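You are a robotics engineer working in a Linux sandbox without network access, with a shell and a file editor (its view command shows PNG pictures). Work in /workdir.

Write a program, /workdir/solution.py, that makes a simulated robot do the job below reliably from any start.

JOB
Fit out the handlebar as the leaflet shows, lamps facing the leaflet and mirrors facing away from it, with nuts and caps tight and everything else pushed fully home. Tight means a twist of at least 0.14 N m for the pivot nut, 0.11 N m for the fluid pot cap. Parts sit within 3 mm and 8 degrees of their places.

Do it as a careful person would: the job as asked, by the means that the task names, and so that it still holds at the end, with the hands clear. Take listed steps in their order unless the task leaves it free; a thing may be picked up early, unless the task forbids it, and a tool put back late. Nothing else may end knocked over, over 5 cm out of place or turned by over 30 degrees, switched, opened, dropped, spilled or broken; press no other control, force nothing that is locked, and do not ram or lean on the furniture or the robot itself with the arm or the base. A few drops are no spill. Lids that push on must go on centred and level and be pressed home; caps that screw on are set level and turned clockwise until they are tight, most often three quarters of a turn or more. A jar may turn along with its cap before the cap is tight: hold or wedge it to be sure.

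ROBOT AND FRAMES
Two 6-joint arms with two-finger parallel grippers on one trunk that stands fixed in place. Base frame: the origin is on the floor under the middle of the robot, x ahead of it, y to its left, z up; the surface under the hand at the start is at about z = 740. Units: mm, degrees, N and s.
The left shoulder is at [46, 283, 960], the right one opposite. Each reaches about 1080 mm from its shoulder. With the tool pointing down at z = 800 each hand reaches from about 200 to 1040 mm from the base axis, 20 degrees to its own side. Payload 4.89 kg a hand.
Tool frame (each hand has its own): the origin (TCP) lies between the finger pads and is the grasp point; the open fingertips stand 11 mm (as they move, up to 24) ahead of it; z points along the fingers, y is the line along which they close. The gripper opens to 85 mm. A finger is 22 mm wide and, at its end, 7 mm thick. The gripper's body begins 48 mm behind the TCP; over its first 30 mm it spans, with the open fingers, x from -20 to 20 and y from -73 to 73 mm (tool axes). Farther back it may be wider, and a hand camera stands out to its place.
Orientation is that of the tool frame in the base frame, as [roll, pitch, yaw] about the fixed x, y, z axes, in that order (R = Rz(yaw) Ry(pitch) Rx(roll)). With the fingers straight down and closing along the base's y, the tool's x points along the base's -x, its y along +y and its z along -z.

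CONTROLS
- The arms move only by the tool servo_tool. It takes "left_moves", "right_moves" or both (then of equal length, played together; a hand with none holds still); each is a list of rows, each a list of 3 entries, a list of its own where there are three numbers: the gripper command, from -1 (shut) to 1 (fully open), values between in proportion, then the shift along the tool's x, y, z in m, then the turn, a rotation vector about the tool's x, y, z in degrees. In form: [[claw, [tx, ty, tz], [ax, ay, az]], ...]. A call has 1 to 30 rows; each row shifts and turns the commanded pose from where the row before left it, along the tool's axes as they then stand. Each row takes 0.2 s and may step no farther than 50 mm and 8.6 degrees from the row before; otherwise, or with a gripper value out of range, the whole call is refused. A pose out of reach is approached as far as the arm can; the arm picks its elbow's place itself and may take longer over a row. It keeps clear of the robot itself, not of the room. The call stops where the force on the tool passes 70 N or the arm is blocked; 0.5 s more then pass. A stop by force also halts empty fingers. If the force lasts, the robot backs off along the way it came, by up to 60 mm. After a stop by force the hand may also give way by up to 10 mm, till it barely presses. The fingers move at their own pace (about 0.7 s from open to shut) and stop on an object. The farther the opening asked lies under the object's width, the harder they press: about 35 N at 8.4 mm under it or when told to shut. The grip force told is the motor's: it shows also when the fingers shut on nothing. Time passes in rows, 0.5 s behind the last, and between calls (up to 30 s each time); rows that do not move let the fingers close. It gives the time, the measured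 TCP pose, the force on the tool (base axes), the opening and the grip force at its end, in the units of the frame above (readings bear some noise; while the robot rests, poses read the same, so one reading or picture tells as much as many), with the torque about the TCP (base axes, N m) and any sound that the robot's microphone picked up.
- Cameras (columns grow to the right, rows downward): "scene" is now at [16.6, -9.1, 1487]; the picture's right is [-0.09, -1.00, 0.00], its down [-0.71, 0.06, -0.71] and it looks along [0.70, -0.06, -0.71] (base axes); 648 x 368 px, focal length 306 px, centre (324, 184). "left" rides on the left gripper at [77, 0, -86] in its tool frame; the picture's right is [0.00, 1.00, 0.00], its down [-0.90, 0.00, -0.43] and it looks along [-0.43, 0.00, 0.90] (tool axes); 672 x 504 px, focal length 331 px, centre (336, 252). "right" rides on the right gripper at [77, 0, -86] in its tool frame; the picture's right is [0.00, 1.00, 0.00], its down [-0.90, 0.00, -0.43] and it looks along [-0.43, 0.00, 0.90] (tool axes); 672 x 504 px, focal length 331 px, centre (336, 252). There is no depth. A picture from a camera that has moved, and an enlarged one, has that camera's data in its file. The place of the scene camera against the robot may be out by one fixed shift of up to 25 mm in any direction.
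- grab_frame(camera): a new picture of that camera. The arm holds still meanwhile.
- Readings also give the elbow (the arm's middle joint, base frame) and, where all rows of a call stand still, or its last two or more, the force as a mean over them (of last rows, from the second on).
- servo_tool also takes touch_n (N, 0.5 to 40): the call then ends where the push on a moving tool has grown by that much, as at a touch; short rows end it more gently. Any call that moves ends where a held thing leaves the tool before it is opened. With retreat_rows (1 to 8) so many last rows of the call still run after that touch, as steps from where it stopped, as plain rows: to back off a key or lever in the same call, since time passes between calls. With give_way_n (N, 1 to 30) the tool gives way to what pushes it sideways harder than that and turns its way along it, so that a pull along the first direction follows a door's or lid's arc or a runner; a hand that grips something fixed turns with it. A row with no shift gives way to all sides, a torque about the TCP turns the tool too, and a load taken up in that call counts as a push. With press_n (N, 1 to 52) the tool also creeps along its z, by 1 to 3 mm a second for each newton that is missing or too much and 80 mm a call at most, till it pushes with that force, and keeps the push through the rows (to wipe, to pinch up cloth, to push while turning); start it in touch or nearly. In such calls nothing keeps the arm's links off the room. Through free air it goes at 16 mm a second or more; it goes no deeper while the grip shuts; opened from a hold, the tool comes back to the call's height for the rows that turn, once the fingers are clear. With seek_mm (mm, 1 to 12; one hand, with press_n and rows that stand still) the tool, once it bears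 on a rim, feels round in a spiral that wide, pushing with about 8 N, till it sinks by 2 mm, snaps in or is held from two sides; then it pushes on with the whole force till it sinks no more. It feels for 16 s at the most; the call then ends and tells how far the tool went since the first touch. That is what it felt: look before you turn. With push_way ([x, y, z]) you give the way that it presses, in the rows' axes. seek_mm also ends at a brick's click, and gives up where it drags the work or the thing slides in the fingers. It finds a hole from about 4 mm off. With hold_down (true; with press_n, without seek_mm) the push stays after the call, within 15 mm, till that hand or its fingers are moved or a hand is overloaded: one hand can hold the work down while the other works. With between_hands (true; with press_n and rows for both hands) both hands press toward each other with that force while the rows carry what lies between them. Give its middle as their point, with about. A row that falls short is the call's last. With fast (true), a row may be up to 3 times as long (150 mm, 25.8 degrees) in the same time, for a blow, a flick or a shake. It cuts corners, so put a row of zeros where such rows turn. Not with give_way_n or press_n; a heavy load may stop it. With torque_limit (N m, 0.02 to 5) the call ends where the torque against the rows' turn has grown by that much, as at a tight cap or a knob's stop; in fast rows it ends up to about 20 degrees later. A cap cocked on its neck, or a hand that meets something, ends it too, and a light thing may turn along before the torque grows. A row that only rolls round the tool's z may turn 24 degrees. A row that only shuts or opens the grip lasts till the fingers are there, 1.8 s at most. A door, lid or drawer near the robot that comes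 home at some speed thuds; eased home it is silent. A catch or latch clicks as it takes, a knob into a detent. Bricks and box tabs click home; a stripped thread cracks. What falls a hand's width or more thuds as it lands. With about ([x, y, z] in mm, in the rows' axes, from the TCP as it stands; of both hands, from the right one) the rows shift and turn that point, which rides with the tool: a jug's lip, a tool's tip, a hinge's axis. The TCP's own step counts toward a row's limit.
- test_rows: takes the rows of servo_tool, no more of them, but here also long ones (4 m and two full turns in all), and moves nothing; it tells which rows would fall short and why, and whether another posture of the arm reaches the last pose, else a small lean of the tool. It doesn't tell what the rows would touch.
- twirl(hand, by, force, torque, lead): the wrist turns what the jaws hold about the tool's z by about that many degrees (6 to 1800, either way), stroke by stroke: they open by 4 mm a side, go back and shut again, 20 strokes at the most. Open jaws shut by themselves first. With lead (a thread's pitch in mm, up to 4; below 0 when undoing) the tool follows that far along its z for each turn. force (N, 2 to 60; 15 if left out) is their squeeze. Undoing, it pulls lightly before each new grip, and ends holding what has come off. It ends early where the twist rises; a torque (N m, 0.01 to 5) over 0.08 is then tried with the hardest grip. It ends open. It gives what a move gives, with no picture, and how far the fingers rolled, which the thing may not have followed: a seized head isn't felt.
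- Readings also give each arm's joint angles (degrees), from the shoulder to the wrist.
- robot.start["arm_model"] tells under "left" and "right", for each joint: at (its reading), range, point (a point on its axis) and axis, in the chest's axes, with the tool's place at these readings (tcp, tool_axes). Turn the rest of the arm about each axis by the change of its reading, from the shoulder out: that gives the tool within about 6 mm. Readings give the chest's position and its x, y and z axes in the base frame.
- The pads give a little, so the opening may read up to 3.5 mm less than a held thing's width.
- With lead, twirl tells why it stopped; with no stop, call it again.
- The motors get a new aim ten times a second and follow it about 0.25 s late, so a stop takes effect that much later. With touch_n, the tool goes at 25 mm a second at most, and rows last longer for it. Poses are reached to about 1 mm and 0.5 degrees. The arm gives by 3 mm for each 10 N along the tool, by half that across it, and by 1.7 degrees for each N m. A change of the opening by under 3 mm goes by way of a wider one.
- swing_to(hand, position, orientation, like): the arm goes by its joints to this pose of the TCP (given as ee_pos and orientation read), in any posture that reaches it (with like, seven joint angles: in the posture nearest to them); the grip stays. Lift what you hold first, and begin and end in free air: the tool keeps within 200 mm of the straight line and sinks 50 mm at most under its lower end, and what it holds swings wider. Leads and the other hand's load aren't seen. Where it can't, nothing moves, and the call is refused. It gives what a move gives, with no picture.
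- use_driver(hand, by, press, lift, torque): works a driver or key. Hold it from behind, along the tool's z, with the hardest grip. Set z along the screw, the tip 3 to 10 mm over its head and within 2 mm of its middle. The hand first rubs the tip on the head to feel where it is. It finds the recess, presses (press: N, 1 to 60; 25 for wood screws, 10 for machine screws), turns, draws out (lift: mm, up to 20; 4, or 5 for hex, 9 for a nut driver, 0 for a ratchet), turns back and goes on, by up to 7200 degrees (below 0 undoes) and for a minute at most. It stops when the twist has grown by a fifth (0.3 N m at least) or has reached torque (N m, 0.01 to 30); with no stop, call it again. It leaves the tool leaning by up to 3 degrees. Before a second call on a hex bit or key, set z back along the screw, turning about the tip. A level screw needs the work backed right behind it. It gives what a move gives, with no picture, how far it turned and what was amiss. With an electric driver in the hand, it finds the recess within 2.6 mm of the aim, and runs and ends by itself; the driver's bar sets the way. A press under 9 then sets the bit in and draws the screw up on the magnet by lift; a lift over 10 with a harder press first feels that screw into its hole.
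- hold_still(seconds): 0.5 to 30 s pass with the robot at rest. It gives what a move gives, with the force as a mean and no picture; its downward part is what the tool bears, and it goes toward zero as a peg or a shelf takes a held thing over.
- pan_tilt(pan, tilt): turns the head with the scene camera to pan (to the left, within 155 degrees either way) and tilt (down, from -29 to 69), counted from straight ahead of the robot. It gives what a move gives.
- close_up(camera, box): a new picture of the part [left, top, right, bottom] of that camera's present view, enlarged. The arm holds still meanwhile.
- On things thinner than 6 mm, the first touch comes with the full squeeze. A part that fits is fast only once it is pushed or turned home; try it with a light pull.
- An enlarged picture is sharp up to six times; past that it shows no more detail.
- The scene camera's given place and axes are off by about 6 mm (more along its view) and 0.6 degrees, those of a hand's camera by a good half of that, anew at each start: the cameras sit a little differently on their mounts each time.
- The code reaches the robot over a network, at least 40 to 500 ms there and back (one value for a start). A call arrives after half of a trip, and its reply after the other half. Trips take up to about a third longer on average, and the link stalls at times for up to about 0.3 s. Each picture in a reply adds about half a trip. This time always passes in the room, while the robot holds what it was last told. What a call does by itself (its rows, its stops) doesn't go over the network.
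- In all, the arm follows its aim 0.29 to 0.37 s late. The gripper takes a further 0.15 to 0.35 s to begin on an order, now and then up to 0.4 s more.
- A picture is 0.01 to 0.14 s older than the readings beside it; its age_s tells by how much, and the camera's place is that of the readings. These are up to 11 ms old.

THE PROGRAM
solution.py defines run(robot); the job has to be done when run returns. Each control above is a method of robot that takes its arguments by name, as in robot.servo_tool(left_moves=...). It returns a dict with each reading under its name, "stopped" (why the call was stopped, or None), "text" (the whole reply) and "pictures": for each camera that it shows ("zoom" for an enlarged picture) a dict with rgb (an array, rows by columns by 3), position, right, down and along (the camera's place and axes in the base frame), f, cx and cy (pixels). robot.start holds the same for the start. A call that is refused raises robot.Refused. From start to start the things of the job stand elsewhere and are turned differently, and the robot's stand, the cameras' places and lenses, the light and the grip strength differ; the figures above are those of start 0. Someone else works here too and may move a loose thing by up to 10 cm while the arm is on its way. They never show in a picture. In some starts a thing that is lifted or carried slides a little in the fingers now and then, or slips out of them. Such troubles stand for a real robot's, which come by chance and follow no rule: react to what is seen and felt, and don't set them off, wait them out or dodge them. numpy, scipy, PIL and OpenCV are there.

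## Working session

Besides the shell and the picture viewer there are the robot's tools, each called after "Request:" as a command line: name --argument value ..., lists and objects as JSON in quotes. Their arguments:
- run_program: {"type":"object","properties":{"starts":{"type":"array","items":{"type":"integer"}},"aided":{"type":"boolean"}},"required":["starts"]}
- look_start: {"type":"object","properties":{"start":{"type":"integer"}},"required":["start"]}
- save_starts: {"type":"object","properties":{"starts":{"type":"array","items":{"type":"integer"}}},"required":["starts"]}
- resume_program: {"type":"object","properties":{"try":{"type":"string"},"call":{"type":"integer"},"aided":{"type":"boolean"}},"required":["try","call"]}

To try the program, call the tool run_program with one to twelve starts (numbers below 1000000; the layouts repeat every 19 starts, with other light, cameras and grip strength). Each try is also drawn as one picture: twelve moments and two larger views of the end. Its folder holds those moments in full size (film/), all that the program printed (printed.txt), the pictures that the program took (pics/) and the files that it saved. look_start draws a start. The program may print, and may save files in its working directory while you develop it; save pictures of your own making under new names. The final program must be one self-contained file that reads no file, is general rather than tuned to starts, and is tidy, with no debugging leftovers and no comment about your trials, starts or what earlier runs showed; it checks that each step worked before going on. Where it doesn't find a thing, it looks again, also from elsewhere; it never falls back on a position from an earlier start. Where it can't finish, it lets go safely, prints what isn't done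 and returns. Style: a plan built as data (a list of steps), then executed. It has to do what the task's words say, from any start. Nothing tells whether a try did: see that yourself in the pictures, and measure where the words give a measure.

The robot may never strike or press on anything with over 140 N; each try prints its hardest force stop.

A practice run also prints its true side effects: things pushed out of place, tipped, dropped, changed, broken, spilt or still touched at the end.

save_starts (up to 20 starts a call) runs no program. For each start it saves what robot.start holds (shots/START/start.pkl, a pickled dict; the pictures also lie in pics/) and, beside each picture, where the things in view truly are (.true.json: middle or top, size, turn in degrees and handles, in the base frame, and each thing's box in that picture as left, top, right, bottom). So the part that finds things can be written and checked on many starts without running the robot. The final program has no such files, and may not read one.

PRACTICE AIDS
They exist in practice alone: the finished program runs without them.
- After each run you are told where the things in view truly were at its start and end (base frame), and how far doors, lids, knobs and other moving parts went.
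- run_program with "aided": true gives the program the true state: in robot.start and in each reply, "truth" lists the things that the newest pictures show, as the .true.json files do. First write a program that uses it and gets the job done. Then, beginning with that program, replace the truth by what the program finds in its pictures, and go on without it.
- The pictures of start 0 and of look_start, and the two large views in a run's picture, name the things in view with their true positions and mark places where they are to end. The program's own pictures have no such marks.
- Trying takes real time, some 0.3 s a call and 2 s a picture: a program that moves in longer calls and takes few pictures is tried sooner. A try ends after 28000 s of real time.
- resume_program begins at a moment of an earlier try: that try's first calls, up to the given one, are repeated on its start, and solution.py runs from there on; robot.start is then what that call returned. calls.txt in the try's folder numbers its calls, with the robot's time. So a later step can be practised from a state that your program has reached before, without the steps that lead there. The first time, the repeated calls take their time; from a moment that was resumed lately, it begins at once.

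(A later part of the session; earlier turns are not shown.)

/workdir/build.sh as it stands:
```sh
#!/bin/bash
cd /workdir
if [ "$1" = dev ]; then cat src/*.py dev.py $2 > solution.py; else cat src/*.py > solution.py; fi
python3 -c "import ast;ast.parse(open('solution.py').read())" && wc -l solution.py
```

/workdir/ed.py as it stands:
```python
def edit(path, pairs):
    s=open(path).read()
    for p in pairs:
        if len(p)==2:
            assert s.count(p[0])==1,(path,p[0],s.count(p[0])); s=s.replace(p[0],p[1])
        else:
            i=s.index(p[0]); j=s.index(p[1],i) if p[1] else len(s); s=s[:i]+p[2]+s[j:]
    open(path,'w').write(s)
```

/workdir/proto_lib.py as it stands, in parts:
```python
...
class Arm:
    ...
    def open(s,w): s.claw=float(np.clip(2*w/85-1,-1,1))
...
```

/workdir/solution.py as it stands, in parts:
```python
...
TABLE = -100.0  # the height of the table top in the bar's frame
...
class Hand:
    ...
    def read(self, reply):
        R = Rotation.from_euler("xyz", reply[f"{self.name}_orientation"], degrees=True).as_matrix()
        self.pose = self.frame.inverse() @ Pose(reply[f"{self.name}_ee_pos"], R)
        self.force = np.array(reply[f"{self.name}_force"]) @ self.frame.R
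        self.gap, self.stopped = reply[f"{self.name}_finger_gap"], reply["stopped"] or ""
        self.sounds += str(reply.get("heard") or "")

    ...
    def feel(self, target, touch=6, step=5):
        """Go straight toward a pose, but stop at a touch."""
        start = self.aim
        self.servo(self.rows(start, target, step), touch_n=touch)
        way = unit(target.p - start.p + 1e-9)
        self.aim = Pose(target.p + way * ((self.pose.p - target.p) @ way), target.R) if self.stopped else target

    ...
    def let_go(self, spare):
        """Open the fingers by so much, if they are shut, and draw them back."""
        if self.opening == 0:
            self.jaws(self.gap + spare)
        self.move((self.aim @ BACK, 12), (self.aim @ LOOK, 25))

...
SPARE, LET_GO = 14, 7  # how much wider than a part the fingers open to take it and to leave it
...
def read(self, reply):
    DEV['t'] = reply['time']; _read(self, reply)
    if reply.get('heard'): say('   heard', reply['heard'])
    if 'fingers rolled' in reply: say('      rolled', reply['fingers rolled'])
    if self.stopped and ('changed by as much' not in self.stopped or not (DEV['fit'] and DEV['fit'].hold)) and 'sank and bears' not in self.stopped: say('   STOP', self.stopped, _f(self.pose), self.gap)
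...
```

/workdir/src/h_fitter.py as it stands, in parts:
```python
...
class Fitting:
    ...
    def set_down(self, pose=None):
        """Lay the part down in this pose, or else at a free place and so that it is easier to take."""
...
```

```bash
cd /workdir; cat src/f_grasps.py src/g_bench.py
```

```text
# ---------------------------------------------------------------- choosing grasps

LIFT = 25  # frees any part from its stand
SPARE, LET_GO = 14, 7  # how much wider than a part the fingers open to take it and to leave it
LEAN = 10
DETOUR = 300  # the cost of laying a part down and taking it anew
MEETING = np.array([-140, 0, 130])  # where one hand passes a part to the other


def gripper_solids(opening):
    """The fingers, then the palm, the box on its back, the camera and the wrist, in the tool frame."""
    palm, *fingers = finger_solids(min(opening, WIDE_OPEN))
    box, camera = block(None, (-52, -25), (-20, 20), (-114, -77)), block(None, (35, 102), (-24, 24), (-125, -72))
    return fingers + [palm, box, camera, lathed(None, Z, (0, 0, 0), [(-300, 55), (-150, 48)])]


@lru_cache
def gripper_skin(opening):
    pitches = [4] * 2 + [7] * 6 + [12, 7, 12, 12]
    return np.vstack([solid.skin(pitch) for solid, pitch in zip(gripper_solids(opening), pitches)])


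def gripper_at(tools, opening):
    return np.vstack([tool.place(gripper_skin(round(opening))) for tool in tools])


def room(points, things, enough=6.0):
    """How near the points come to any of the things, given as (pose, solids) pairs."""
    for pose, solids in things:
        local = pose.inverse().place(points)
        local = local[within(local, np.vstack([solid.points for solid in solids]), enough)]
        for solid in solids:
            near = local[within(local, solid.points, enough)]
            if len(near):
                enough = min(enough, (near @ solid.planes[:, :3].T + solid.planes[:, 3]).max(axis=1).min())
    return enough


def within(points, others, margin):
    return ((points > others.min(axis=0) - margin) & (points < others.max(axis=0) + margin)).all(axis=1)


def approach(tool):
    """Poses along the way to and from a grasp."""
    return [tool, tool @ Pose(BACK.p / 2), tool @ BACK, tool @ LOOK]


def way_over(hand, target, things, skin, wished):
    """The corners of a way, near the wished height, on which these points that ride with the tool keep clear.

    The wrist never turns the long way round. Best is a way on which the arm can follow every pose.
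    """
    clear = []
    for height in sorted(range(-35, 300, 20), key=lambda height: abs(height - wished - 1)):
        up, over = (pose + Z * max(0, height - pose.p[2]) for pose in (hand.aim, target))
        corners = [up] + [Pose((up.p + over.p) / 2, DOWN)] * int(abs(twist(up.R) - twist(over.R)) > 150) + [over]
        way = [pose for one, two in zip(corners, corners[1:]) for pose in one.toward(two, 25)]
        swept = (pose.place(skin) for pose in way)
        if all(points[:, 2].min() > TABLE + 60 and room(points, things, 20) >= 20 for points in swept):
            if all(map(hand.reaches, way[1:])):
                return corners
            clear.append(corners)
    if not clear:
        raise Trouble("the arm has no free way there")
    return min(clear, key=lambda corners: corners[-1].p[2])


def sagged(part, hold, tool, angles):
    """The holds that come about if the part's weight swings it down about the pads by these angles."""
    pads = Pose((0, 0, 19))
    moment = np.cross(hold.place(part.middle) - pads.p, -tool.R[2]) @ Y
    if abs(moment) < 45:
        return []
    return [pads @ Pose(R=turn(Y, angle * np.sign(moment))) @ pads.inverse() @ hold for angle in angles]


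def lowest(tool, openings):
    """The height over the table of the gripper's lowest point at these openings."""
    return min((gripper_skin(round(opening)) @ tool.R[2]).min() for opening in openings) + tool.p[2] - TABLE


def can_take(pose, grasp):
    tool = pose @ grasp.entry
    return tilt(tool.R) <= MAX_TILT and lowest(tool, (grasp.width, grasp.width + SPARE)) > 1


def cheapest(options, room_for):
    """The cheapest of the (cost, ...) options, where a tight fit costs extra and none at all is out."""
    best = None
    for cost, *option in sorted(options, key=lambda option: option[0]):
        if cost >= (best[0] if best else np.inf):
            break
        space = room_for(*option)
        if space > 1 and (not best or cost + 10 * (6 - space) < best[0]):
            best = cost + 10 * (6 - space), *option
    return best


class Planner:
    """Chooses how to take a part, and how to get it into a grasp in which it can be fitted."""

    def __init__(self, part, hands, things):
        self.part, self.things = part, things
        self.hand, self.other = hands[part.side], hands[-part.side]
        self.can_fit, self.drops, self.meeting = map(lru_cache(None), (self.can_fit, self.drops, self.meeting))

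    def can_fit(self, grasp):
        """Whether the part can be brought home in this grasp. What is screwed on must be held along its axis."""
        part, tool = self.part, self.part.home @ grasp.tool
        if self.hand.strain(tool) == np.inf or grasp.handle or (part.thread and grasp.cost > 0):
            return False
        path = approach(tool) + [tool - part.way * (part.run + HOVER) * share for share in (0.3, 0.6, 1)]
        return self.hand.reaches(path[-1] + LIFT * Z) and room(
            gripper_at(path, grasp.width + LET_GO), self.things + [(part.home, part.solids)], 1) > 0.5

    def drops(self, grasp):
        """Each way of lying that this grasp can give the part: its number, a cost, the pose and the fall to it."""
        drops = []
        for (number, rest), spin in itertools.product(enumerate(self.part.rests), self.part.spins):
            tool = rest @ spin @ grasp.tool
            if tilt(tool.R) <= MAX_TILT:
                fall = max(0, 0.5 - lowest(tool, [grasp.width, grasp.width + LET_GO]))
                if fall < 6:
                    drops.append((number, 15 * fall + tilt(tool.R), rest @ spin, fall))
        return drops

    def onward(self, hand, grasp, detours):
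        """What it costs to get the part home from this grasp, given what it costs from each way of lying."""
        if hand is self.other:
            return DETOUR + self.meeting(grasp)[0] if grasp.handle and self.meeting(grasp) else np.inf
        if self.can_fit(grasp):
            return grasp.cost
        return DETOUR + 0.2 * grasp.cost + min([np.inf] + [detours[n] + cost for n, cost, _, _ in self.drops(grasp)])

    @cached_property
    def usable(self):
        """For each way of lying, the grasps that the table leaves room for."""
        part = self.part
        return [[grasp for grasp in part.grasps if any(can_take(rest @ spin, grasp) for spin in part.spins)]
                for rest in part.rests]

    @cached_property
    def detours(self):
        detours = [np.inf] * len(self.usable)
        for _ in range(4):
            detours = [min([np.inf] + [self.onward(hand, grasp, detours) for grasp in grasps
                                       for hand in (self.hand, self.other)]) for grasps in self.usable]
        return detours

    def costs(self, grasps):
        """The (cost, hand, grasp) of each way to go on with one of these grasps, cheapest first."""
        costs = [(self.onward(hand, grasp, self.detours), hand, grasp)
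                 for grasp in grasps for hand in (self.hand, self.other)]
        return sorted((each for each in costs if each[0] < np.inf), key=lambda each: each[0])

    def meeting(self, handle):
        """For a part that the other hand holds by this handle: a cost, a pose in the air and its own hand's grasp."""
        part, options = self.part, []
        for grasp in part.grasps:
            own, other = -grasp.tool.R[:, 2], -handle.tool.R[:, 2]
            if own @ other < 0.6 and self.can_fit(grasp):
                level = Rotation.align_vectors([Y * part.side], [own - other])[0].as_matrix()
                for roll in range(0, 360, 15):
                    pose = Pose(MEETING, turn(Y, roll) @ level) @ Pose(-(grasp.tool.p + handle.tool.p) / 2)
                    tools = {self.hand: pose @ grasp.tool, self.other: pose @ handle.tool}
                    strain = sum(hand.strain(tool, 75) + abs(twist(tool.R)) / 3 for hand, tool in tools.items())
                    options.append((grasp.cost + strain / 2, pose, grasp))

        @lru_cache
        def room_for(grasp):
            return min(room(gripper_at(approach(one.tool), one.width + SPARE), [(two.tool, gripper_solids(two.width))],
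                            18) for one, two in ((grasp, handle), (handle, grasp))) - 12

        return cheapest(options, lambda _, grasp: room_for(grasp))

    def room_to_take(self, pose, grasp, things):
        tool = pose @ grasp.entry
        path = approach(tool) + [tool + LIFT * Z, tool @ BACK + LIFT * Z]
        return min(room(gripper_at(path, grasp.width + SPARE), things),
                   3 * room(gripper_at(path[:3], grasp.width + SPARE), [(pose, self.part.solids)], 2))

    def take(self, lying, costs, things, failed=(), leans=(0,)):
        """The cheapest way to take the part, unlike those that failed: cost, hand, grasp and the pose spun to suit."""
        options, poses = [], [lying @ spin for spin in self.part.spins]
        for (cost, hand, upright), lean in itertools.product(costs, leans):
            grasp = replace(upright, lean=lean)
            for pose in (pose for pose in poses if can_take(pose, grasp)):
                tool = pose @ grasp.entry
                repeats = sum(distance < 8 and angle < 35 for distance, angle in map(tool.apart, failed))
                options.append((cost + 5 * abs(lean) + hand.strain(tool) + 25 * repeats ** 4, hand, grasp, pose))
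        return cheapest(options, lambda _, grasp, pose: self.room_to_take(pose, grasp, things))

    def choose_grasp(self, failed):
        """How to take the part as it lies, if at all: best in a grasp in which it can be fitted at once."""
        part, leans = self.part, (0, LEAN, -LEAN)
        near = [grasp for grasp in part.grasps
                if any(tilt((part.pose @ spin @ grasp.tool).R) <= MAX_TILT + LEAN for spin in part.spins)]
        direct = [(grasp.cost, self.hand, grasp) for grasp in near if self.can_fit(grasp)]
        choice = self.take(part.pose, direct, self.things, failed, leans)
        if choice and choice[0] < 1.3 * DETOUR:
            return choice
        return self.take(part.pose, self.costs(near), self.things, failed, leans)

    def choose_drop(self, grasp, stands, area):
        """A pose within the area in which to leave the held part, so that it can be taken better."""
        part, options = self.part, []
        spots = [np.array([x, y, 0]) for x in np.arange(*area[:, 0], 20) for y in np.arange(*area[:, 1], 20)]
        middle = np.array([-170, 0, 0])
        for number, cost, rest, fall in sorted(self.drops(grasp), key=lambda drop: self.detours[drop[0]] + drop[1])[:3]:
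            costs = [each for each in self.costs(self.usable[number]) if each[0] < self.detours[number] + DETOUR / 2]
            for heading in range(0, 360, 30):
                pose = Pose(R=turn(Z, heading)) @ rest
                ahead = self.take(pose + middle, costs[:40], [])
                for spot in spots if ahead else ():
                    later, hand, next_grasp, lying = ahead
                    lying = lying - middle + spot
                    strain = self.hand.strain(pose @ grasp.tool + spot) + 0.1 * hand.strain(lying @ next_grasp.tool)
                    options.append((cost + later + strain + 0.2 * np.linalg.norm(spot - part.pose.p),
                                    pose + spot + Z * fall, lying, next_grasp))

        def room_for(pose, lying, next_grasp):
            shadow = pose.place(part.skin) * (1, 1, 0) + Z * (TABLE + 5)
            overhead = np.vstack([shadow + Z * height for height in (0, 40, 80, 100)])
            if (not within(shadow[:, :2], area, 0).all() or room(shadow, stands, 8) < 8
                    or room(overhead, self.things, 22) < 22):
                return 0
            return min(self.room_to_take(*each, self.things + stands) for each in ((pose, grasp), (lying, next_grasp)))

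        choice = cheapest(options, room_for)
        if not choice:
            raise Trouble("there is no room to lay it down")
        return choice[1]

# ---------------------------------------------------------------- finding things

REACH = np.array([(-245, -230), (260, 540)])  # where the left hand searches; the right one's area mirrors it
TRAVEL_HEIGHT = 125  # of an empty hand
FOUND = 0.65  # the match that it takes to have found a thing
SURE = 0.75  # to look no further
STILL_THERE = 0.35  # and to believe that it is where the hand had it
CONVINCING = 22  # the evidence that it takes in enlarged pictures


class Bench:
    """What is known about the bar and the parts, and the looking that keeps it up to date."""

    def __init__(self, robot):
        self.hands = {1: Hand(robot, "left", 1), -1: Hand(robot, "right", -1)}
        self.parts = catalogue()
        self.stands, self.places = [], []

    def things(self, but=None):
        return [(Pose(), BAR), (Pose(), LEAFLET)] + [(part.pose, part.solids) for part in self.parts.values()
                                                     if part.pose and part is not but]

    def planner(self, part):
        return Planner(part, self.hands, self.things(but=part))

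    def travel(self, hand, target, part=None, hold=None):
        """Go to a pose over the top of things. A part is carried slowly and low, but with room to sag."""
        skin = gripper_skin(round(max(hand.opening, hand.gap)))
        if hold:
            loads = [each.place(part.skin) for each in [hold] + sagged(part, hold, target, (12, 24, 36))]
            corners = way_over(hand, target, self.things(but=part), np.vstack([skin, *loads]), TABLE)
        else:
            corners = way_over(hand, target, self.things(), skin, TRAVEL_HEIGHT)
        above = target + Z * min(25, corners[-1].p[2] - target.p[2])
        hand.move(corners[0], *corners, corners[-1], above, (target, 15), step=25 if hold else 45)

    def park(self, side):
        hand, rest = self.hands[side], Pose((-220, 480 * side, 260), outward(side))
        if hand.aim.apart(rest)[0] > 80:
            hand.opening = WIDE_OPEN
            self.travel(hand, rest)

    def call(self, side):
        """That side's hand, after the other one has made room for it."""
        self.park(-side)
        return self.hands[side]

    def lever_under(self, part):
        return self.parts[part.name.replace("nut", "lever")] if "nut" in part.name else None

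    def look(self, hand, part=None, tool=None, zoom=False):
        """A picture of a part, taken from the given pose of the tool or from where it is."""
        if tool:
            self.travel(hand, tool)
        view = hand.look(zoom)
        view.screens = self.things(but=part) if part else []
        return view

    def tour(self, hand, part, tools):
        """Pictures of a part, one at a time, from those of these poses that the hand can get to."""
        hand.opening = WIDE_OPEN
        for tool in tools:
            if hand.reaches(tool) and room(gripper_at([tool], WIDE_OPEN), self.things(), 20) >= 20:
                with suppress(Trouble):
                    yield self.look(hand, part, tool)

    def find_bar(self, hand):
        poses = [Pose(R=turn(Z, heading)) for heading in range(-20, 21, 2)]
        for x, y in ((0, 0), (-90, 0), (0, 200), (0, -200), (90, 0)):
            view = self.look(hand, tool=station(np.array([x, y, 0]), 380, 70))
            guesses = [refine([view], BAR, guess, [X, Y, Z], [Z], (10, 6, 4, 3))
                       for guess in sweep(view, BAR, poses, np.array([(x - 100, y - 120), (x + 100, y + 120)]))]
            for guess in sorted(guesses, key=lambda guess: -match([view], BAR, guess))[:1]:
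                if match([view], BAR, guess) > 0.45:
                    for each in self.hands.values():
                        each.rebase(guess)
                    return
        raise Trouble("the handlebar is not to be seen")

    def survey(self, side):
        """Measure the bar and the hand's camera on it, then find the parts that this hand will fit."""
        hand = self.call(side)
        hand.jaws(WIDE_OPEN)
        if hand.frame is WORKPLACE:
            self.find_bar(hand)
        views = [self.look(hand, tool=station(np.array([10, 20 * side, -10]), 280, elevation, heading * side))
                 for elevation, heading in ((68, 0), (52, 70), (27, 0), (52, -80))]
        hand.mount, bar = calibrate(views, BAR, Pose())
        hand.rebase(bar, views)
        if match(views, BAR, Pose()) < 0.45:
            raise Trouble("the handlebar does not look as the leaflet shows it")
        views += [self.look(hand, tool=station(np.array([x, y * side, z]), 330, elevation))
                  for x, y, z, elevation in ((-140, 110, -90, 80), (-120, 360, -90, 80), (100, 380, -40, 50))]
        for part in self.parts.values():
            if part.side == side:
                part.pose = next(iter(self.sightings(part, views, part.laid_out())), None)
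                part.lost = not part.pose
                if part.pose:
                    self.note_place(part)

    def note_place(self, part):
        """Where a part was laid out there is table, and maybe a stand, with its twin on the other side."""
        corners = part.pose.place(part.points)[:, :2]
        self.places.append(corners)
        for mirror in (1, -1) if part.on_stand else ():
            xs, ys = np.transpose([corners.min(axis=0) - 10, corners.max(axis=0) + 10])
            self.stands.append((Pose(), [block(None, xs, mirror * ys, (TABLE, TABLE + 18))]))

    def sightings(self, part, views, poses, least=FOUND):
        """Where the views show a part lying in one of these ways, likeliest first. Twins go to their own side."""
        others, area = self.things(but=part), np.sort(REACH * (1, part.side), axis=0)
        for view in views:
            view.screens = others
        found = []
        for view in views:
            for pose in sweep(view, part.solids, poses, area, keep=3 + len(poses) // 30):
                pose = refine([view], part.solids, pose, [X, Y], [Z], (4, 3, 2))
                if (match([view], part.solids, pose) > least - 0.1 and room(pose.place([part.middle]), others) > 4
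                        and all(max(pose.apart(other)) > 4 for _, other in found)):
                    pose = refine(views, part.solids, pose, [X, Y], [Z], (3, 2))
                    found.append((match(views, part.solids, pose), pose))
        found.sort(key=lambda each: -each[0] - 0.06 * np.tanh(part.side * each[1].p[1] / 80))
        return [pose for score, pose in found if score > least]

    def search(self, part):
        """Look for a part where it was last, then from one place after another, and inspect whatever is like it."""
        hand, before = self.call(part.side), part.pose or Pose((-140, 110 * part.side, TABLE))
        last = np.append(before.place(part.middle)[:2], TABLE)
        spots = [np.array([x, y * part.side, TABLE]) for x in (-140, 70) for y in (-90, 130, 370)]
        spots = sorted(spots + [last], key=lambda spot: np.linalg.norm(spot - last))
        tools = [station(spot, 360, 80) for spot in spots]
        tools += [station(np.array([20, y * part.side, TABLE]), 400, 45) for y in (0, 300)]
        part.pose, finds = None, [(FOUND - 0.15, None)]
        for spot in self.suspects(hand, part, tools):
            finds.append(self.inspect(hand, part, spot, before))
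            if finds[-1][0] > SURE:
                break
        _, part.pose = max(finds, key=lambda find: find[0])
        if not part.pose:
            raise Impasse("it is not to be seen")
        part.lost = False

    def suspects(self, hand, part, tools):
        """The spots, one at a time, at which pictures from these poses show something like the part."""
        spots = []
        for view in self.tour(hand, part, tools):
            for guess in self.sightings(part, [view], sum(part.all_fans(), []), FOUND - 0.15)[:3]:
                spot = guess.place(part.middle)
                if all(np.linalg.norm(spot - other) > 25 for other in spots):
                    spots.append(spot)
                    yield spot

    def inspect(self, hand, part, spot, before):
        """Look at what lies at a spot from three sides. Tells how well it matches the part, and in which pose."""
        sides = [station(spot, 370, elevation, heading * part.side)
                 for elevation, heading in ((52, -70), (45, 0), (52, 70), (80, 0), (65, 40), (65, -40))]
        pairs = [(view, self.look(hand, part, zoom=True)) for view in itertools.islice(self.tour(hand, part, sides), 3)]
        return likeliest_pose(part, *zip(*pairs), spot, before) if pairs else (0, None)

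    def free_place(self, part, grasp):
        """Where to lay the held part down for a better grasp: somewhere among the places of the parts."""
        places = np.vstack(self.places)
        area = np.array([places.min(axis=0), places.max(axis=0)])
        return self.planner(part).choose_drop(grasp, self.stands, area)

    def sight(self, part, failed):
        """Go over a part and measure how it lies. Returns the hand and the grasp to take it with."""
        for _ in range(5):
            if part.lost:
                self.search(part)
            choice = self.planner(part).choose_grasp(failed)
            if not choice:
                part.lost = True
                raise Impasse("the fingers cannot get at it")
            _, hand, grasp, part.pose = choice
            self.call(hand.side)
            hand.opening = grasp.width + SPARE
            view = self.look(hand, part, part.pose @ grasp.entry @ LOOK)
            if part.started(part.pose):
                pose = part.seen_near(view, part.pose)
                if match([view], part.solids, pose) > STILL_THERE:
                    part.pose = pose
                return hand, grasp
            pose = refine([view], part.solids, part.pose, [X, Y], [Z])
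            part.lost = match([view], part.solids, pose) < FOUND - 0.1
            if not part.lost:
                distance, angle = pose.apart(part.pose)
                part.pose = pose
                if distance < 5 and angle < 8:
                    return hand, grasp
        raise Trouble("its place cannot be made out")


def lying_poses(part, views, spot):
    """The likeliest poses of a part that lies at a spot in one of its usual ways, maybe on top of something low."""
    solids, found = part.solids, []
    for view, fan in itertools.product(views, part.all_fans()):
        for pose in sweep(view, solids, fan, spot[:2] + [[-30], [30]], keep=1):
            pose = refine([view], solids, pose, [X, Y], [Z], (4, 3, 2))
            if match([view], solids, pose) > FOUND - 0.2:
                ray = (view.camera.p - spot) / (view.camera.p - spot)[2]
                pose = max((pose + rise * ray for rise in (0, 6, 12, 20)), key=lambda p: match(views, solids, p))
                pose = refine(views, solids, pose, np.eye(3), [Z], (5, 3, 2))
                if all(max(pose.apart(other)) > 4 for other in found):
                    found.append(pose)
    return sorted(found, key=lambda pose: -match(views, solids, pose))[:12]


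def leaning_poses(part, views, spot):
    """The likeliest poses of a part that leans against something at a spot."""
    poses = [pose + spot * (1, 1, 0) for pose in part.tumbles]
    shifts = np.array([(x, y, 0) for x, y in itertools.product(np.arange(-20, 21, 2.5), repeat=2)])
    scores = sum(np.array([view.likeness(part.solids, pose, shifts) for pose in poses]) for view in views)
    found = [refine(views, part.solids, poses[n] + shifts[scores[n].argmax()], np.eye(3), np.eye(3), (5, 3, 2), (5, 10))
             for n in np.argsort(-scores.max(axis=1))[:30]]
    return sorted(found, key=lambda pose: -match(views, part.solids, pose))[:5]


def likeliest_pose(part, views, close_ups, spot, before):
    """The match and the pose of a part at a spot. In doubt it lies level, and with the same side up as before."""
    solids = part.solids

    def weighed(pose, turns, reaches, doubt):
        pose = refine(close_ups, solids, pose, np.eye(3), turns, reaches, (5, 10))
        same_side_up = 1.05 if pose.R[2] @ before.R[2] > 0.9 else 1
        return evidence(close_ups, solids, pose) * doubt * same_side_up, pose

    options = [weighed(pose, [Z], (8, 5, 3, 2), 1) for pose in lying_poses(part, views, spot)]
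    options += [weighed(pose, np.eye(3), (12, 8, 5, 3, 2), 0.9) for _, pose in options]
    options += [weighed(pose, np.eye(3), (8, 5, 3, 2), 0.8) for pose in leaning_poses(part, views, spot)]
    weight, best = max(options, key=lambda option: option[0])
    return (match(views, solids, best), best) if weight > CONVINCING else (0, None)
```

```bash
cd /workdir; cat src/h_fitter.py src/i_plan.py; awk 'length>120' src/*.py; python3 -m pyflakes --version
```

```text
# ---------------------------------------------------------------- fitting a part

ATTEMPTS = 12
PUSH = 18
LAST_TURN = 110  # of a nut or cap, before it is tight


class Fitting:
    """The work on one part, from the table to its home."""

    def __init__(self, bench, name):
        self.bench, self.part = bench, bench.parts[name]
        self.hand = bench.hands[self.part.side]
        self.grasp = None
        self.hold = None  # the part's pose in the tool's frame, while the hand has it
        self.looks = None  # from the hold to the pose in which the model best covers the held part in a picture
        self.likeness = 0  # how well it did so when the hold was new
        self.misses = 0  # with this hold
        self.doubts = 0  # how often a picture has spoken against a hold
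        self.source = None  # where the part was taken from
        self.failed = []  # poses of the tool in which the fingers did not get it

    def run(self):
        part, troubles = self.part, []
        for _ in range(ATTEMPTS):
            try:
                if not self.hold:
                    self.pick_up()
                if self.misses >= 2:
                    self.set_down(self.source)
                elif self.hand.side != part.side:
                    self.hand_over()
                elif not self.bench.planner(part).can_fit(self.grasp):
                    self.set_down()
                else:
                    self.put_on()
                    part.pose, part.fitted = part.home, True
                    return
            except Trouble as trouble:
                print(f"{part.name}: {trouble}")
                self.recover()
                troubles.append(str(trouble))
                if troubles[-trouble.patience:] == [str(trouble)] * trouble.patience:
                    break
        if self.hold:
            self.set_down(self.source)

    @property
    def held(self):
        return self.hand.pose @ self.hold

    def check_grip(self):
        if not self.hand.holds(self.grasp):
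            raise Trouble("it is not between the fingers")

    def doubt(self):
        """Whether to heed a picture that speaks against the hold. Some holds hide the part, so there is a limit."""
        self.doubts += 1
        return self.doubts <= 2

    def recover(self):
        """After a trouble, go on holding the part if it is still there; else open and back off."""
        hand, part = self.hand, self.part
        if self.hold and hand.holds(self.grasp):
            self.misses += 1
            return
        if self.hold:
            part.pose, self.hold = self.held, None
            part.lost = not part.started(part.pose)
        elif hand.opening == 0:
            part.lost = True
        if hand.opening == 0:
            hand.jaws(self.grasp.width + SPARE)
        if room(gripper_at([hand.aim], hand.opening), self.bench.things(), 15) < 15 or hand.aim.p[2] < TABLE + 50:
            hand.feel(hand.aim @ BACK, touch=20)

    def pick_up(self):
        part = self.part
        self.hand, self.grasp = hand, grasp = self.bench.sight(part, self.failed)
        self.failed.append(part.pose @ grasp.entry)
        self.hold = self.close_on(hand, grasp)
        self.note_looks()
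        if self.likeness < STILL_THERE and not part.started(part.pose) and self.doubt():
            self.hold = None
            raise Trouble("it does not sit in the fingers as it should")
        if not part.started(part.pose):
            self.source = part.pose
            hand.move((hand.aim + LIFT * Z, 5), (hand.aim @ BACK + LIFT * Z, 25))
            self.check_grip()
        self.failed.pop()

    def close_on(self, hand, grasp):
        """Reach for the part and shut the fingers, which centre it. Returns the hold."""
        tool = self.part.pose @ grasp.entry
        for target in (tool @ BACK, tool):
            hand.feel(target)
            if hand.pose.apart(target)[0] > (4 if hand.stopped else 8):
                raise Trouble("the hand met something on the way to it")
        hand.jaws(0)
        if not hand.holds(grasp):
            raise Trouble("it is not between the fingers")
        self.misses = 0
        return Pose((hand.pose.inverse() @ tool).p * (1, 0, 1)) @ grasp.tool.inverse()

    def note_looks(self):
        """See how the part looks in a new hold."""
        view, solids = self.bench.look(self.hand, self.part), self.part.solids
        seen = refine([view], solids, self.held, np.eye(3), np.eye(3), (4, 3, 2), (2, 2))
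        self.looks, self.likeness = self.held.inverse() @ seen, match([view], solids, seen)

    def hand_over(self):
        """Pass the part to its own hand, in the air."""
        bench, part, giver, taker = self.bench, self.part, self.hand, self.bench.hands[self.part.side]
        _, pose, grasp = bench.planner(part).meeting(self.grasp)
        part.pose = None
        self.bring(pose)
        taker.opening = grasp.width + SPARE
        try:
            view = bench.look(taker, part, self.held @ grasp.tool @ LOOK)
            view.screens.append((giver.pose, gripper_solids(giver.gap)))
            part.pose = refine([view], part.solids, self.held, np.eye(3), np.eye(3), trust=(1, 2))
            hold = self.close_on(taker, grasp)
        except Trouble:
            taker.let_go(grasp.width + SPARE)
            bench.park(taker.side)
            raise
        self.hand, self.grasp, self.hold, self.source = taker, grasp, hold, None
        giver.let_go(SPARE)
        self.note_looks()
        bench.park(giver.side)

    def bring(self, pose):
        """Carry the part to a pose and allow for any slide in the fingers. Tells whether its hold is known."""
        hand, part = self.hand, self.part
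        self.check_grip()
        if not (part.started(self.held) and part.started(pose)):
            self.bench.travel(hand, pose @ self.hold.inverse(), part, self.hold)
            self.check_grip()
        known = self.measure_hold()
        tool = pose @ self.hold.inverse()
        if max(hand.pose.apart(tool)) > 2:
            hand.move(tool, step=10)
        return known

    def measure_hold(self):
        """A part slides between the pads, mostly downward, and one that is held by its end sags."""
        hand, part = self.hand, self.part
        view, (across, closing, _) = self.bench.look(hand, part), hand.pose.R.T
        down = unit(closing * closing[2] - Z)
        guesses = [(self.held + slide * down, 0.005 * slide) for slide in range(0, 17, 4)]
        guesses += [(hand.pose @ hold, 0.02) for hold in sagged(part, self.hold, hand.pose, range(4, 37, 4))]
        poses = [refine([view], part.solids, guess @ self.looks, [4 * down, across], [closing], (4, 3, 2, 2), (0.5, 1))
                 for guess, _ in guesses]
        scores = [match([view], part.solids, pose) - doubt for pose, (_, doubt) in zip(poses, guesses)]
        if max(scores) > max(STILL_THERE, match([view], part.solids, self.held @ self.looks) + 0.15):
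            self.hold = hand.pose.inverse() @ poses[np.argmax(scores)] @ self.looks.inverse()
        return max(scores) > max(self.likeness, STILL_THERE) / 2

    def draw_off(self):
        """Take a part that has started on its way back out, unless it is fast. Tells whether it is free."""
        hand, part = self.hand, self.part
        if part.started(self.held):
            hand.feel(hand.aim + part.way * (part.short(self.held) - part.run - HOVER), touch=12)
        return not part.started(self.held) or part.short(self.held) > part.run

    def set_down(self, pose=None):
        """Lay the part down in this pose, or else at a free place and so that it is easier to take."""
        hand, part = self.hand, self.part
        if self.draw_off():
            part.pose = self.held
            pose = pose or self.bench.free_place(part, self.grasp)
            self.bring(pose + LIFT * Z)
            hand.feel(pose @ self.hold.inverse() - 1.5 * Z, touch=4, step=3)
            if self.held.p[2] > pose.p[2] + 4:
                hand.press(8, -Z, seek_mm=4)
            hand.unload(-Z)
        part.pose, self.hold = self.held, None
        part.lost = not part.started(part.pose)
        hand.let_go(LET_GO)

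    def put_on(self):
        hand, part = self.hand, self.part
        caught = part.thread and part.started(self.held) and part.short(self.held) < part.thread.lift - 1.5
        fast = caught or not self.draw_off()
        if not fast and not self.bring(part.home - part.way * (part.run + HOVER)) and self.doubt():
            self.misses += 1
            raise Trouble("it has shifted in the fingers")
        hand.sounds = "snap" if fast and part.short(self.held) < 3 else ""
        if not caught:
            self.seat()
        if part.thread:
            self.screw_on()
        else:
            self.push_home()
        part.pose, self.hold = part.home, None
        hand.let_go(LET_GO)
        self.check_home(fast)

    def seat(self):
        """Push the part on; wherever it bears too early, feel round for the way in."""
        hand, part = self.hand, self.part
        slack = part.thread.lift + 1.5 if part.thread else 3
        for spiral in (4, 4, 7):
            hand.feel(hand.aim + part.way * (part.short(self.held) + 3))
            self.check_grip()
            if not part.thread and (part.short(self.held) < slack or "snap" in hand.sounds):
                return
            hand.press(8 if part.thread else 15, part.way, seek_mm=spiral)
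            self.check_grip()
            if part.short(self.held) < slack or "snap" in hand.sounds:
                return
        raise Trouble(f"it stops {part.short(self.held):.0f} mm short of its home")

    def push_home(self):
        hand, part = self.hand, self.part
        for force in (PUSH, 2 * PUSH):
            hand.press(force, part.way)
            hand.unload(part.way)
            self.check_grip()
            if not part.snaps or "snap" in hand.sounds.split("pop")[-1]:
                return
        raise Trouble("it has not snapped in")

    def screw_on(self):
        hand, part, thread = self.hand, self.part, self.part.thread
        lever = self.bench.lever_under(part)
        part.pose, self.hold = self.held, None
        square = Pose(part.pose.p) @ self.grasp.tool
        if max(hand.pose.apart(square)) > 2.5:
            hand.jaws(self.grasp.width + SPARE)
            hand.feel(square)
        if hand.twirl(thread.angle - LAST_TURN, thread):
            jammed = part.short(hand.pose @ self.grasp.tool.inverse()) > 2.5
            hand.twirl(-thread.angle if jammed else -LAST_TURN, thread, 40)
            if jammed:
                raise Trouble("it has jammed on its thread")
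        if lever:
            self.straighten(lever)
        if not any(hand.twirl(300, thread, squeeze) for squeeze in (15, 25, 40)):
            raise Trouble("it does not come tight")

    def straighten(self, lever):
        """A turning nut drags its lever round, so set the lever's end right before the nut bites."""
        hand = self.hand
        nut = Pose(hand.pose.p, outward(hand.side))
        end = lever.solids[1].points.mean(axis=0)
        tool = lever.home @ Pose(R=turn(Z, 0.7)) @ Pose(end + Z * (finger_reach(14) - 12), outward(hand.side))
        hand.jaws(self.grasp.width + SPARE)
        hand.move((hand.aim + 60 * Z, 15), tool + 70 * Z)
        hand.jaws(45)
        hand.move(tool, step=15)
        for opening in (25, 14, 45):
            hand.jaws(opening)
        hand.move((tool + 70 * Z, 25), nut + 60 * Z)
        hand.jaws(self.grasp.width + SPARE)
        hand.move(nut + 20 * Z, step=20)
        hand.feel(nut)

    def check_home(self, felt_fast):
        """See that the part has stayed where the hand left it, and that a nut has its lever in line."""
        bench, hand, part = self.bench, self.hand, self.part
        view = bench.look(hand, part)
        seen = part.seen_near(view, part.home)
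        if match([view], part.solids, seen) < STILL_THERE:
            if not felt_fast:
                raise Trouble("it is not to be seen at its home")
        elif part.short(seen) > 2:
            part.pose = seen
            raise Trouble("it is not fully home")
        lever = bench.lever_under(part)
        if lever and abs(self.out_of_line(lever)) > 2.5:
            raise Trouble("its lever is out of line")

    def out_of_line(self, lever):
        """How far a fitted lever's middle has swung from its place."""
        tool = lever.home @ Pose((0, 40 * lever.side, 110), outward(lever.side))
        pose = refine([self.bench.look(self.hand, lever, tool)], lever.solids, lever.home, [X / 4, Y / 4], [Z],
                      (10, 6, 4, 3, 2))
        return pose.place(lever.middle)[0] - lever.home.place(lever.middle)[0]

# ---------------------------------------------------------------- the plan

def fit(bench, *names):
    """Fit parts whose order is free. One that fails gets another try after the rest, which may have been in its way."""
    for name in names + names[:-1]:
        if not bench.parts[name].fitted:
            Fitting(bench, name).run()
    if not all(bench.parts[name].fitted for name in names):
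        raise Trouble("a part would not go on")


PLAN = [
    (Bench.survey, 1),
    (Bench.survey, -1),
    (fit, "right switch pod", "left switch pod"),
    (fit, "left grip", "right grip"),
    (fit, "right weight", "left weight"),
    (fit, "left lever", "right lever"),
    (fit, "right nut", "left nut"),
    (fit, "left cap", "right cap", "key"),
    (fit, "display", "right indicator", "left indicator", "headlamp"),
    (fit, "left mirror", "right mirror"),
]


def run(robot):
    bench = Bench(robot)
    try:
        for action, *subjects in PLAN:
            action(bench, *subjects)
    except (Trouble, robot.Refused) as trouble:
        print(f"Stopped: {trouble}")
    for side in bench.hands:
        with suppress(Trouble, robot.Refused):
            bench.park(side)
    left_over = [part.name for part in bench.parts.values() if not part.fitted]
    print("Not done: " + ", ".join(left_over) if left_over else "The handlebar is fitted out.")
python3.13: No module named pyflakes
```

```bash
cd /workdir; python3 - <<'E'
from ed import edit
edit('src/h_fitter.py',[("""        if self.hold:
            self.set_down(self.source)

    @property
""","""        if self.hold:
            self.give_up()

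    def give_up(self):
        \"\"\"Lay the part back; failing that, lower it where it is until it bears on something.\"\"\"
        hand, part = self.hand, self.part
        with suppress(Trouble):
            self.set_down(self.source)
        if self.hold:
            hand.feel(hand.aim + Z * (TABLE - hand.aim.p[2]))
            part.pose, part.lost, self.hold = self.held, True, None
            hand.let_go(LET_GO)

    @property
""")])
E
./build.sh; cp -r src old/src_030; grep -nE "truth|open\(|print\(" solution.py; python3 -c "
import solution, ast, re
src=open('solution.py').read()
t=ast.parse(src)
names=set()
for n in ast.walk(t):
    if isinstance(n,(ast.FunctionDef,ast.ClassDef)): names.add(n.name)
    if isinstance(n,ast.Name) and isinstance(n.ctx,ast.Store): names.add(n.id)
    if isinstance(n,ast.Attribute) and isinstance(n.ctx,ast.Store): names.add(n.attr)
    if isinstance(n,ast.alias): names.add(n.asname or n.name)
print([n for n in names if len(re.findall(r'\b'+n+r'\b',src))<2])
"
```

```text
1684 solution.py
1397:                print(f"{part.name}: {trouble}")
1679:        print(f"Stopped: {trouble}")
1684:    print("Not done: " + ", ".join(left_over) if left_over else "The handlebar is fitted out.")
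['__add__', '__sub__', '__matmul__']
```

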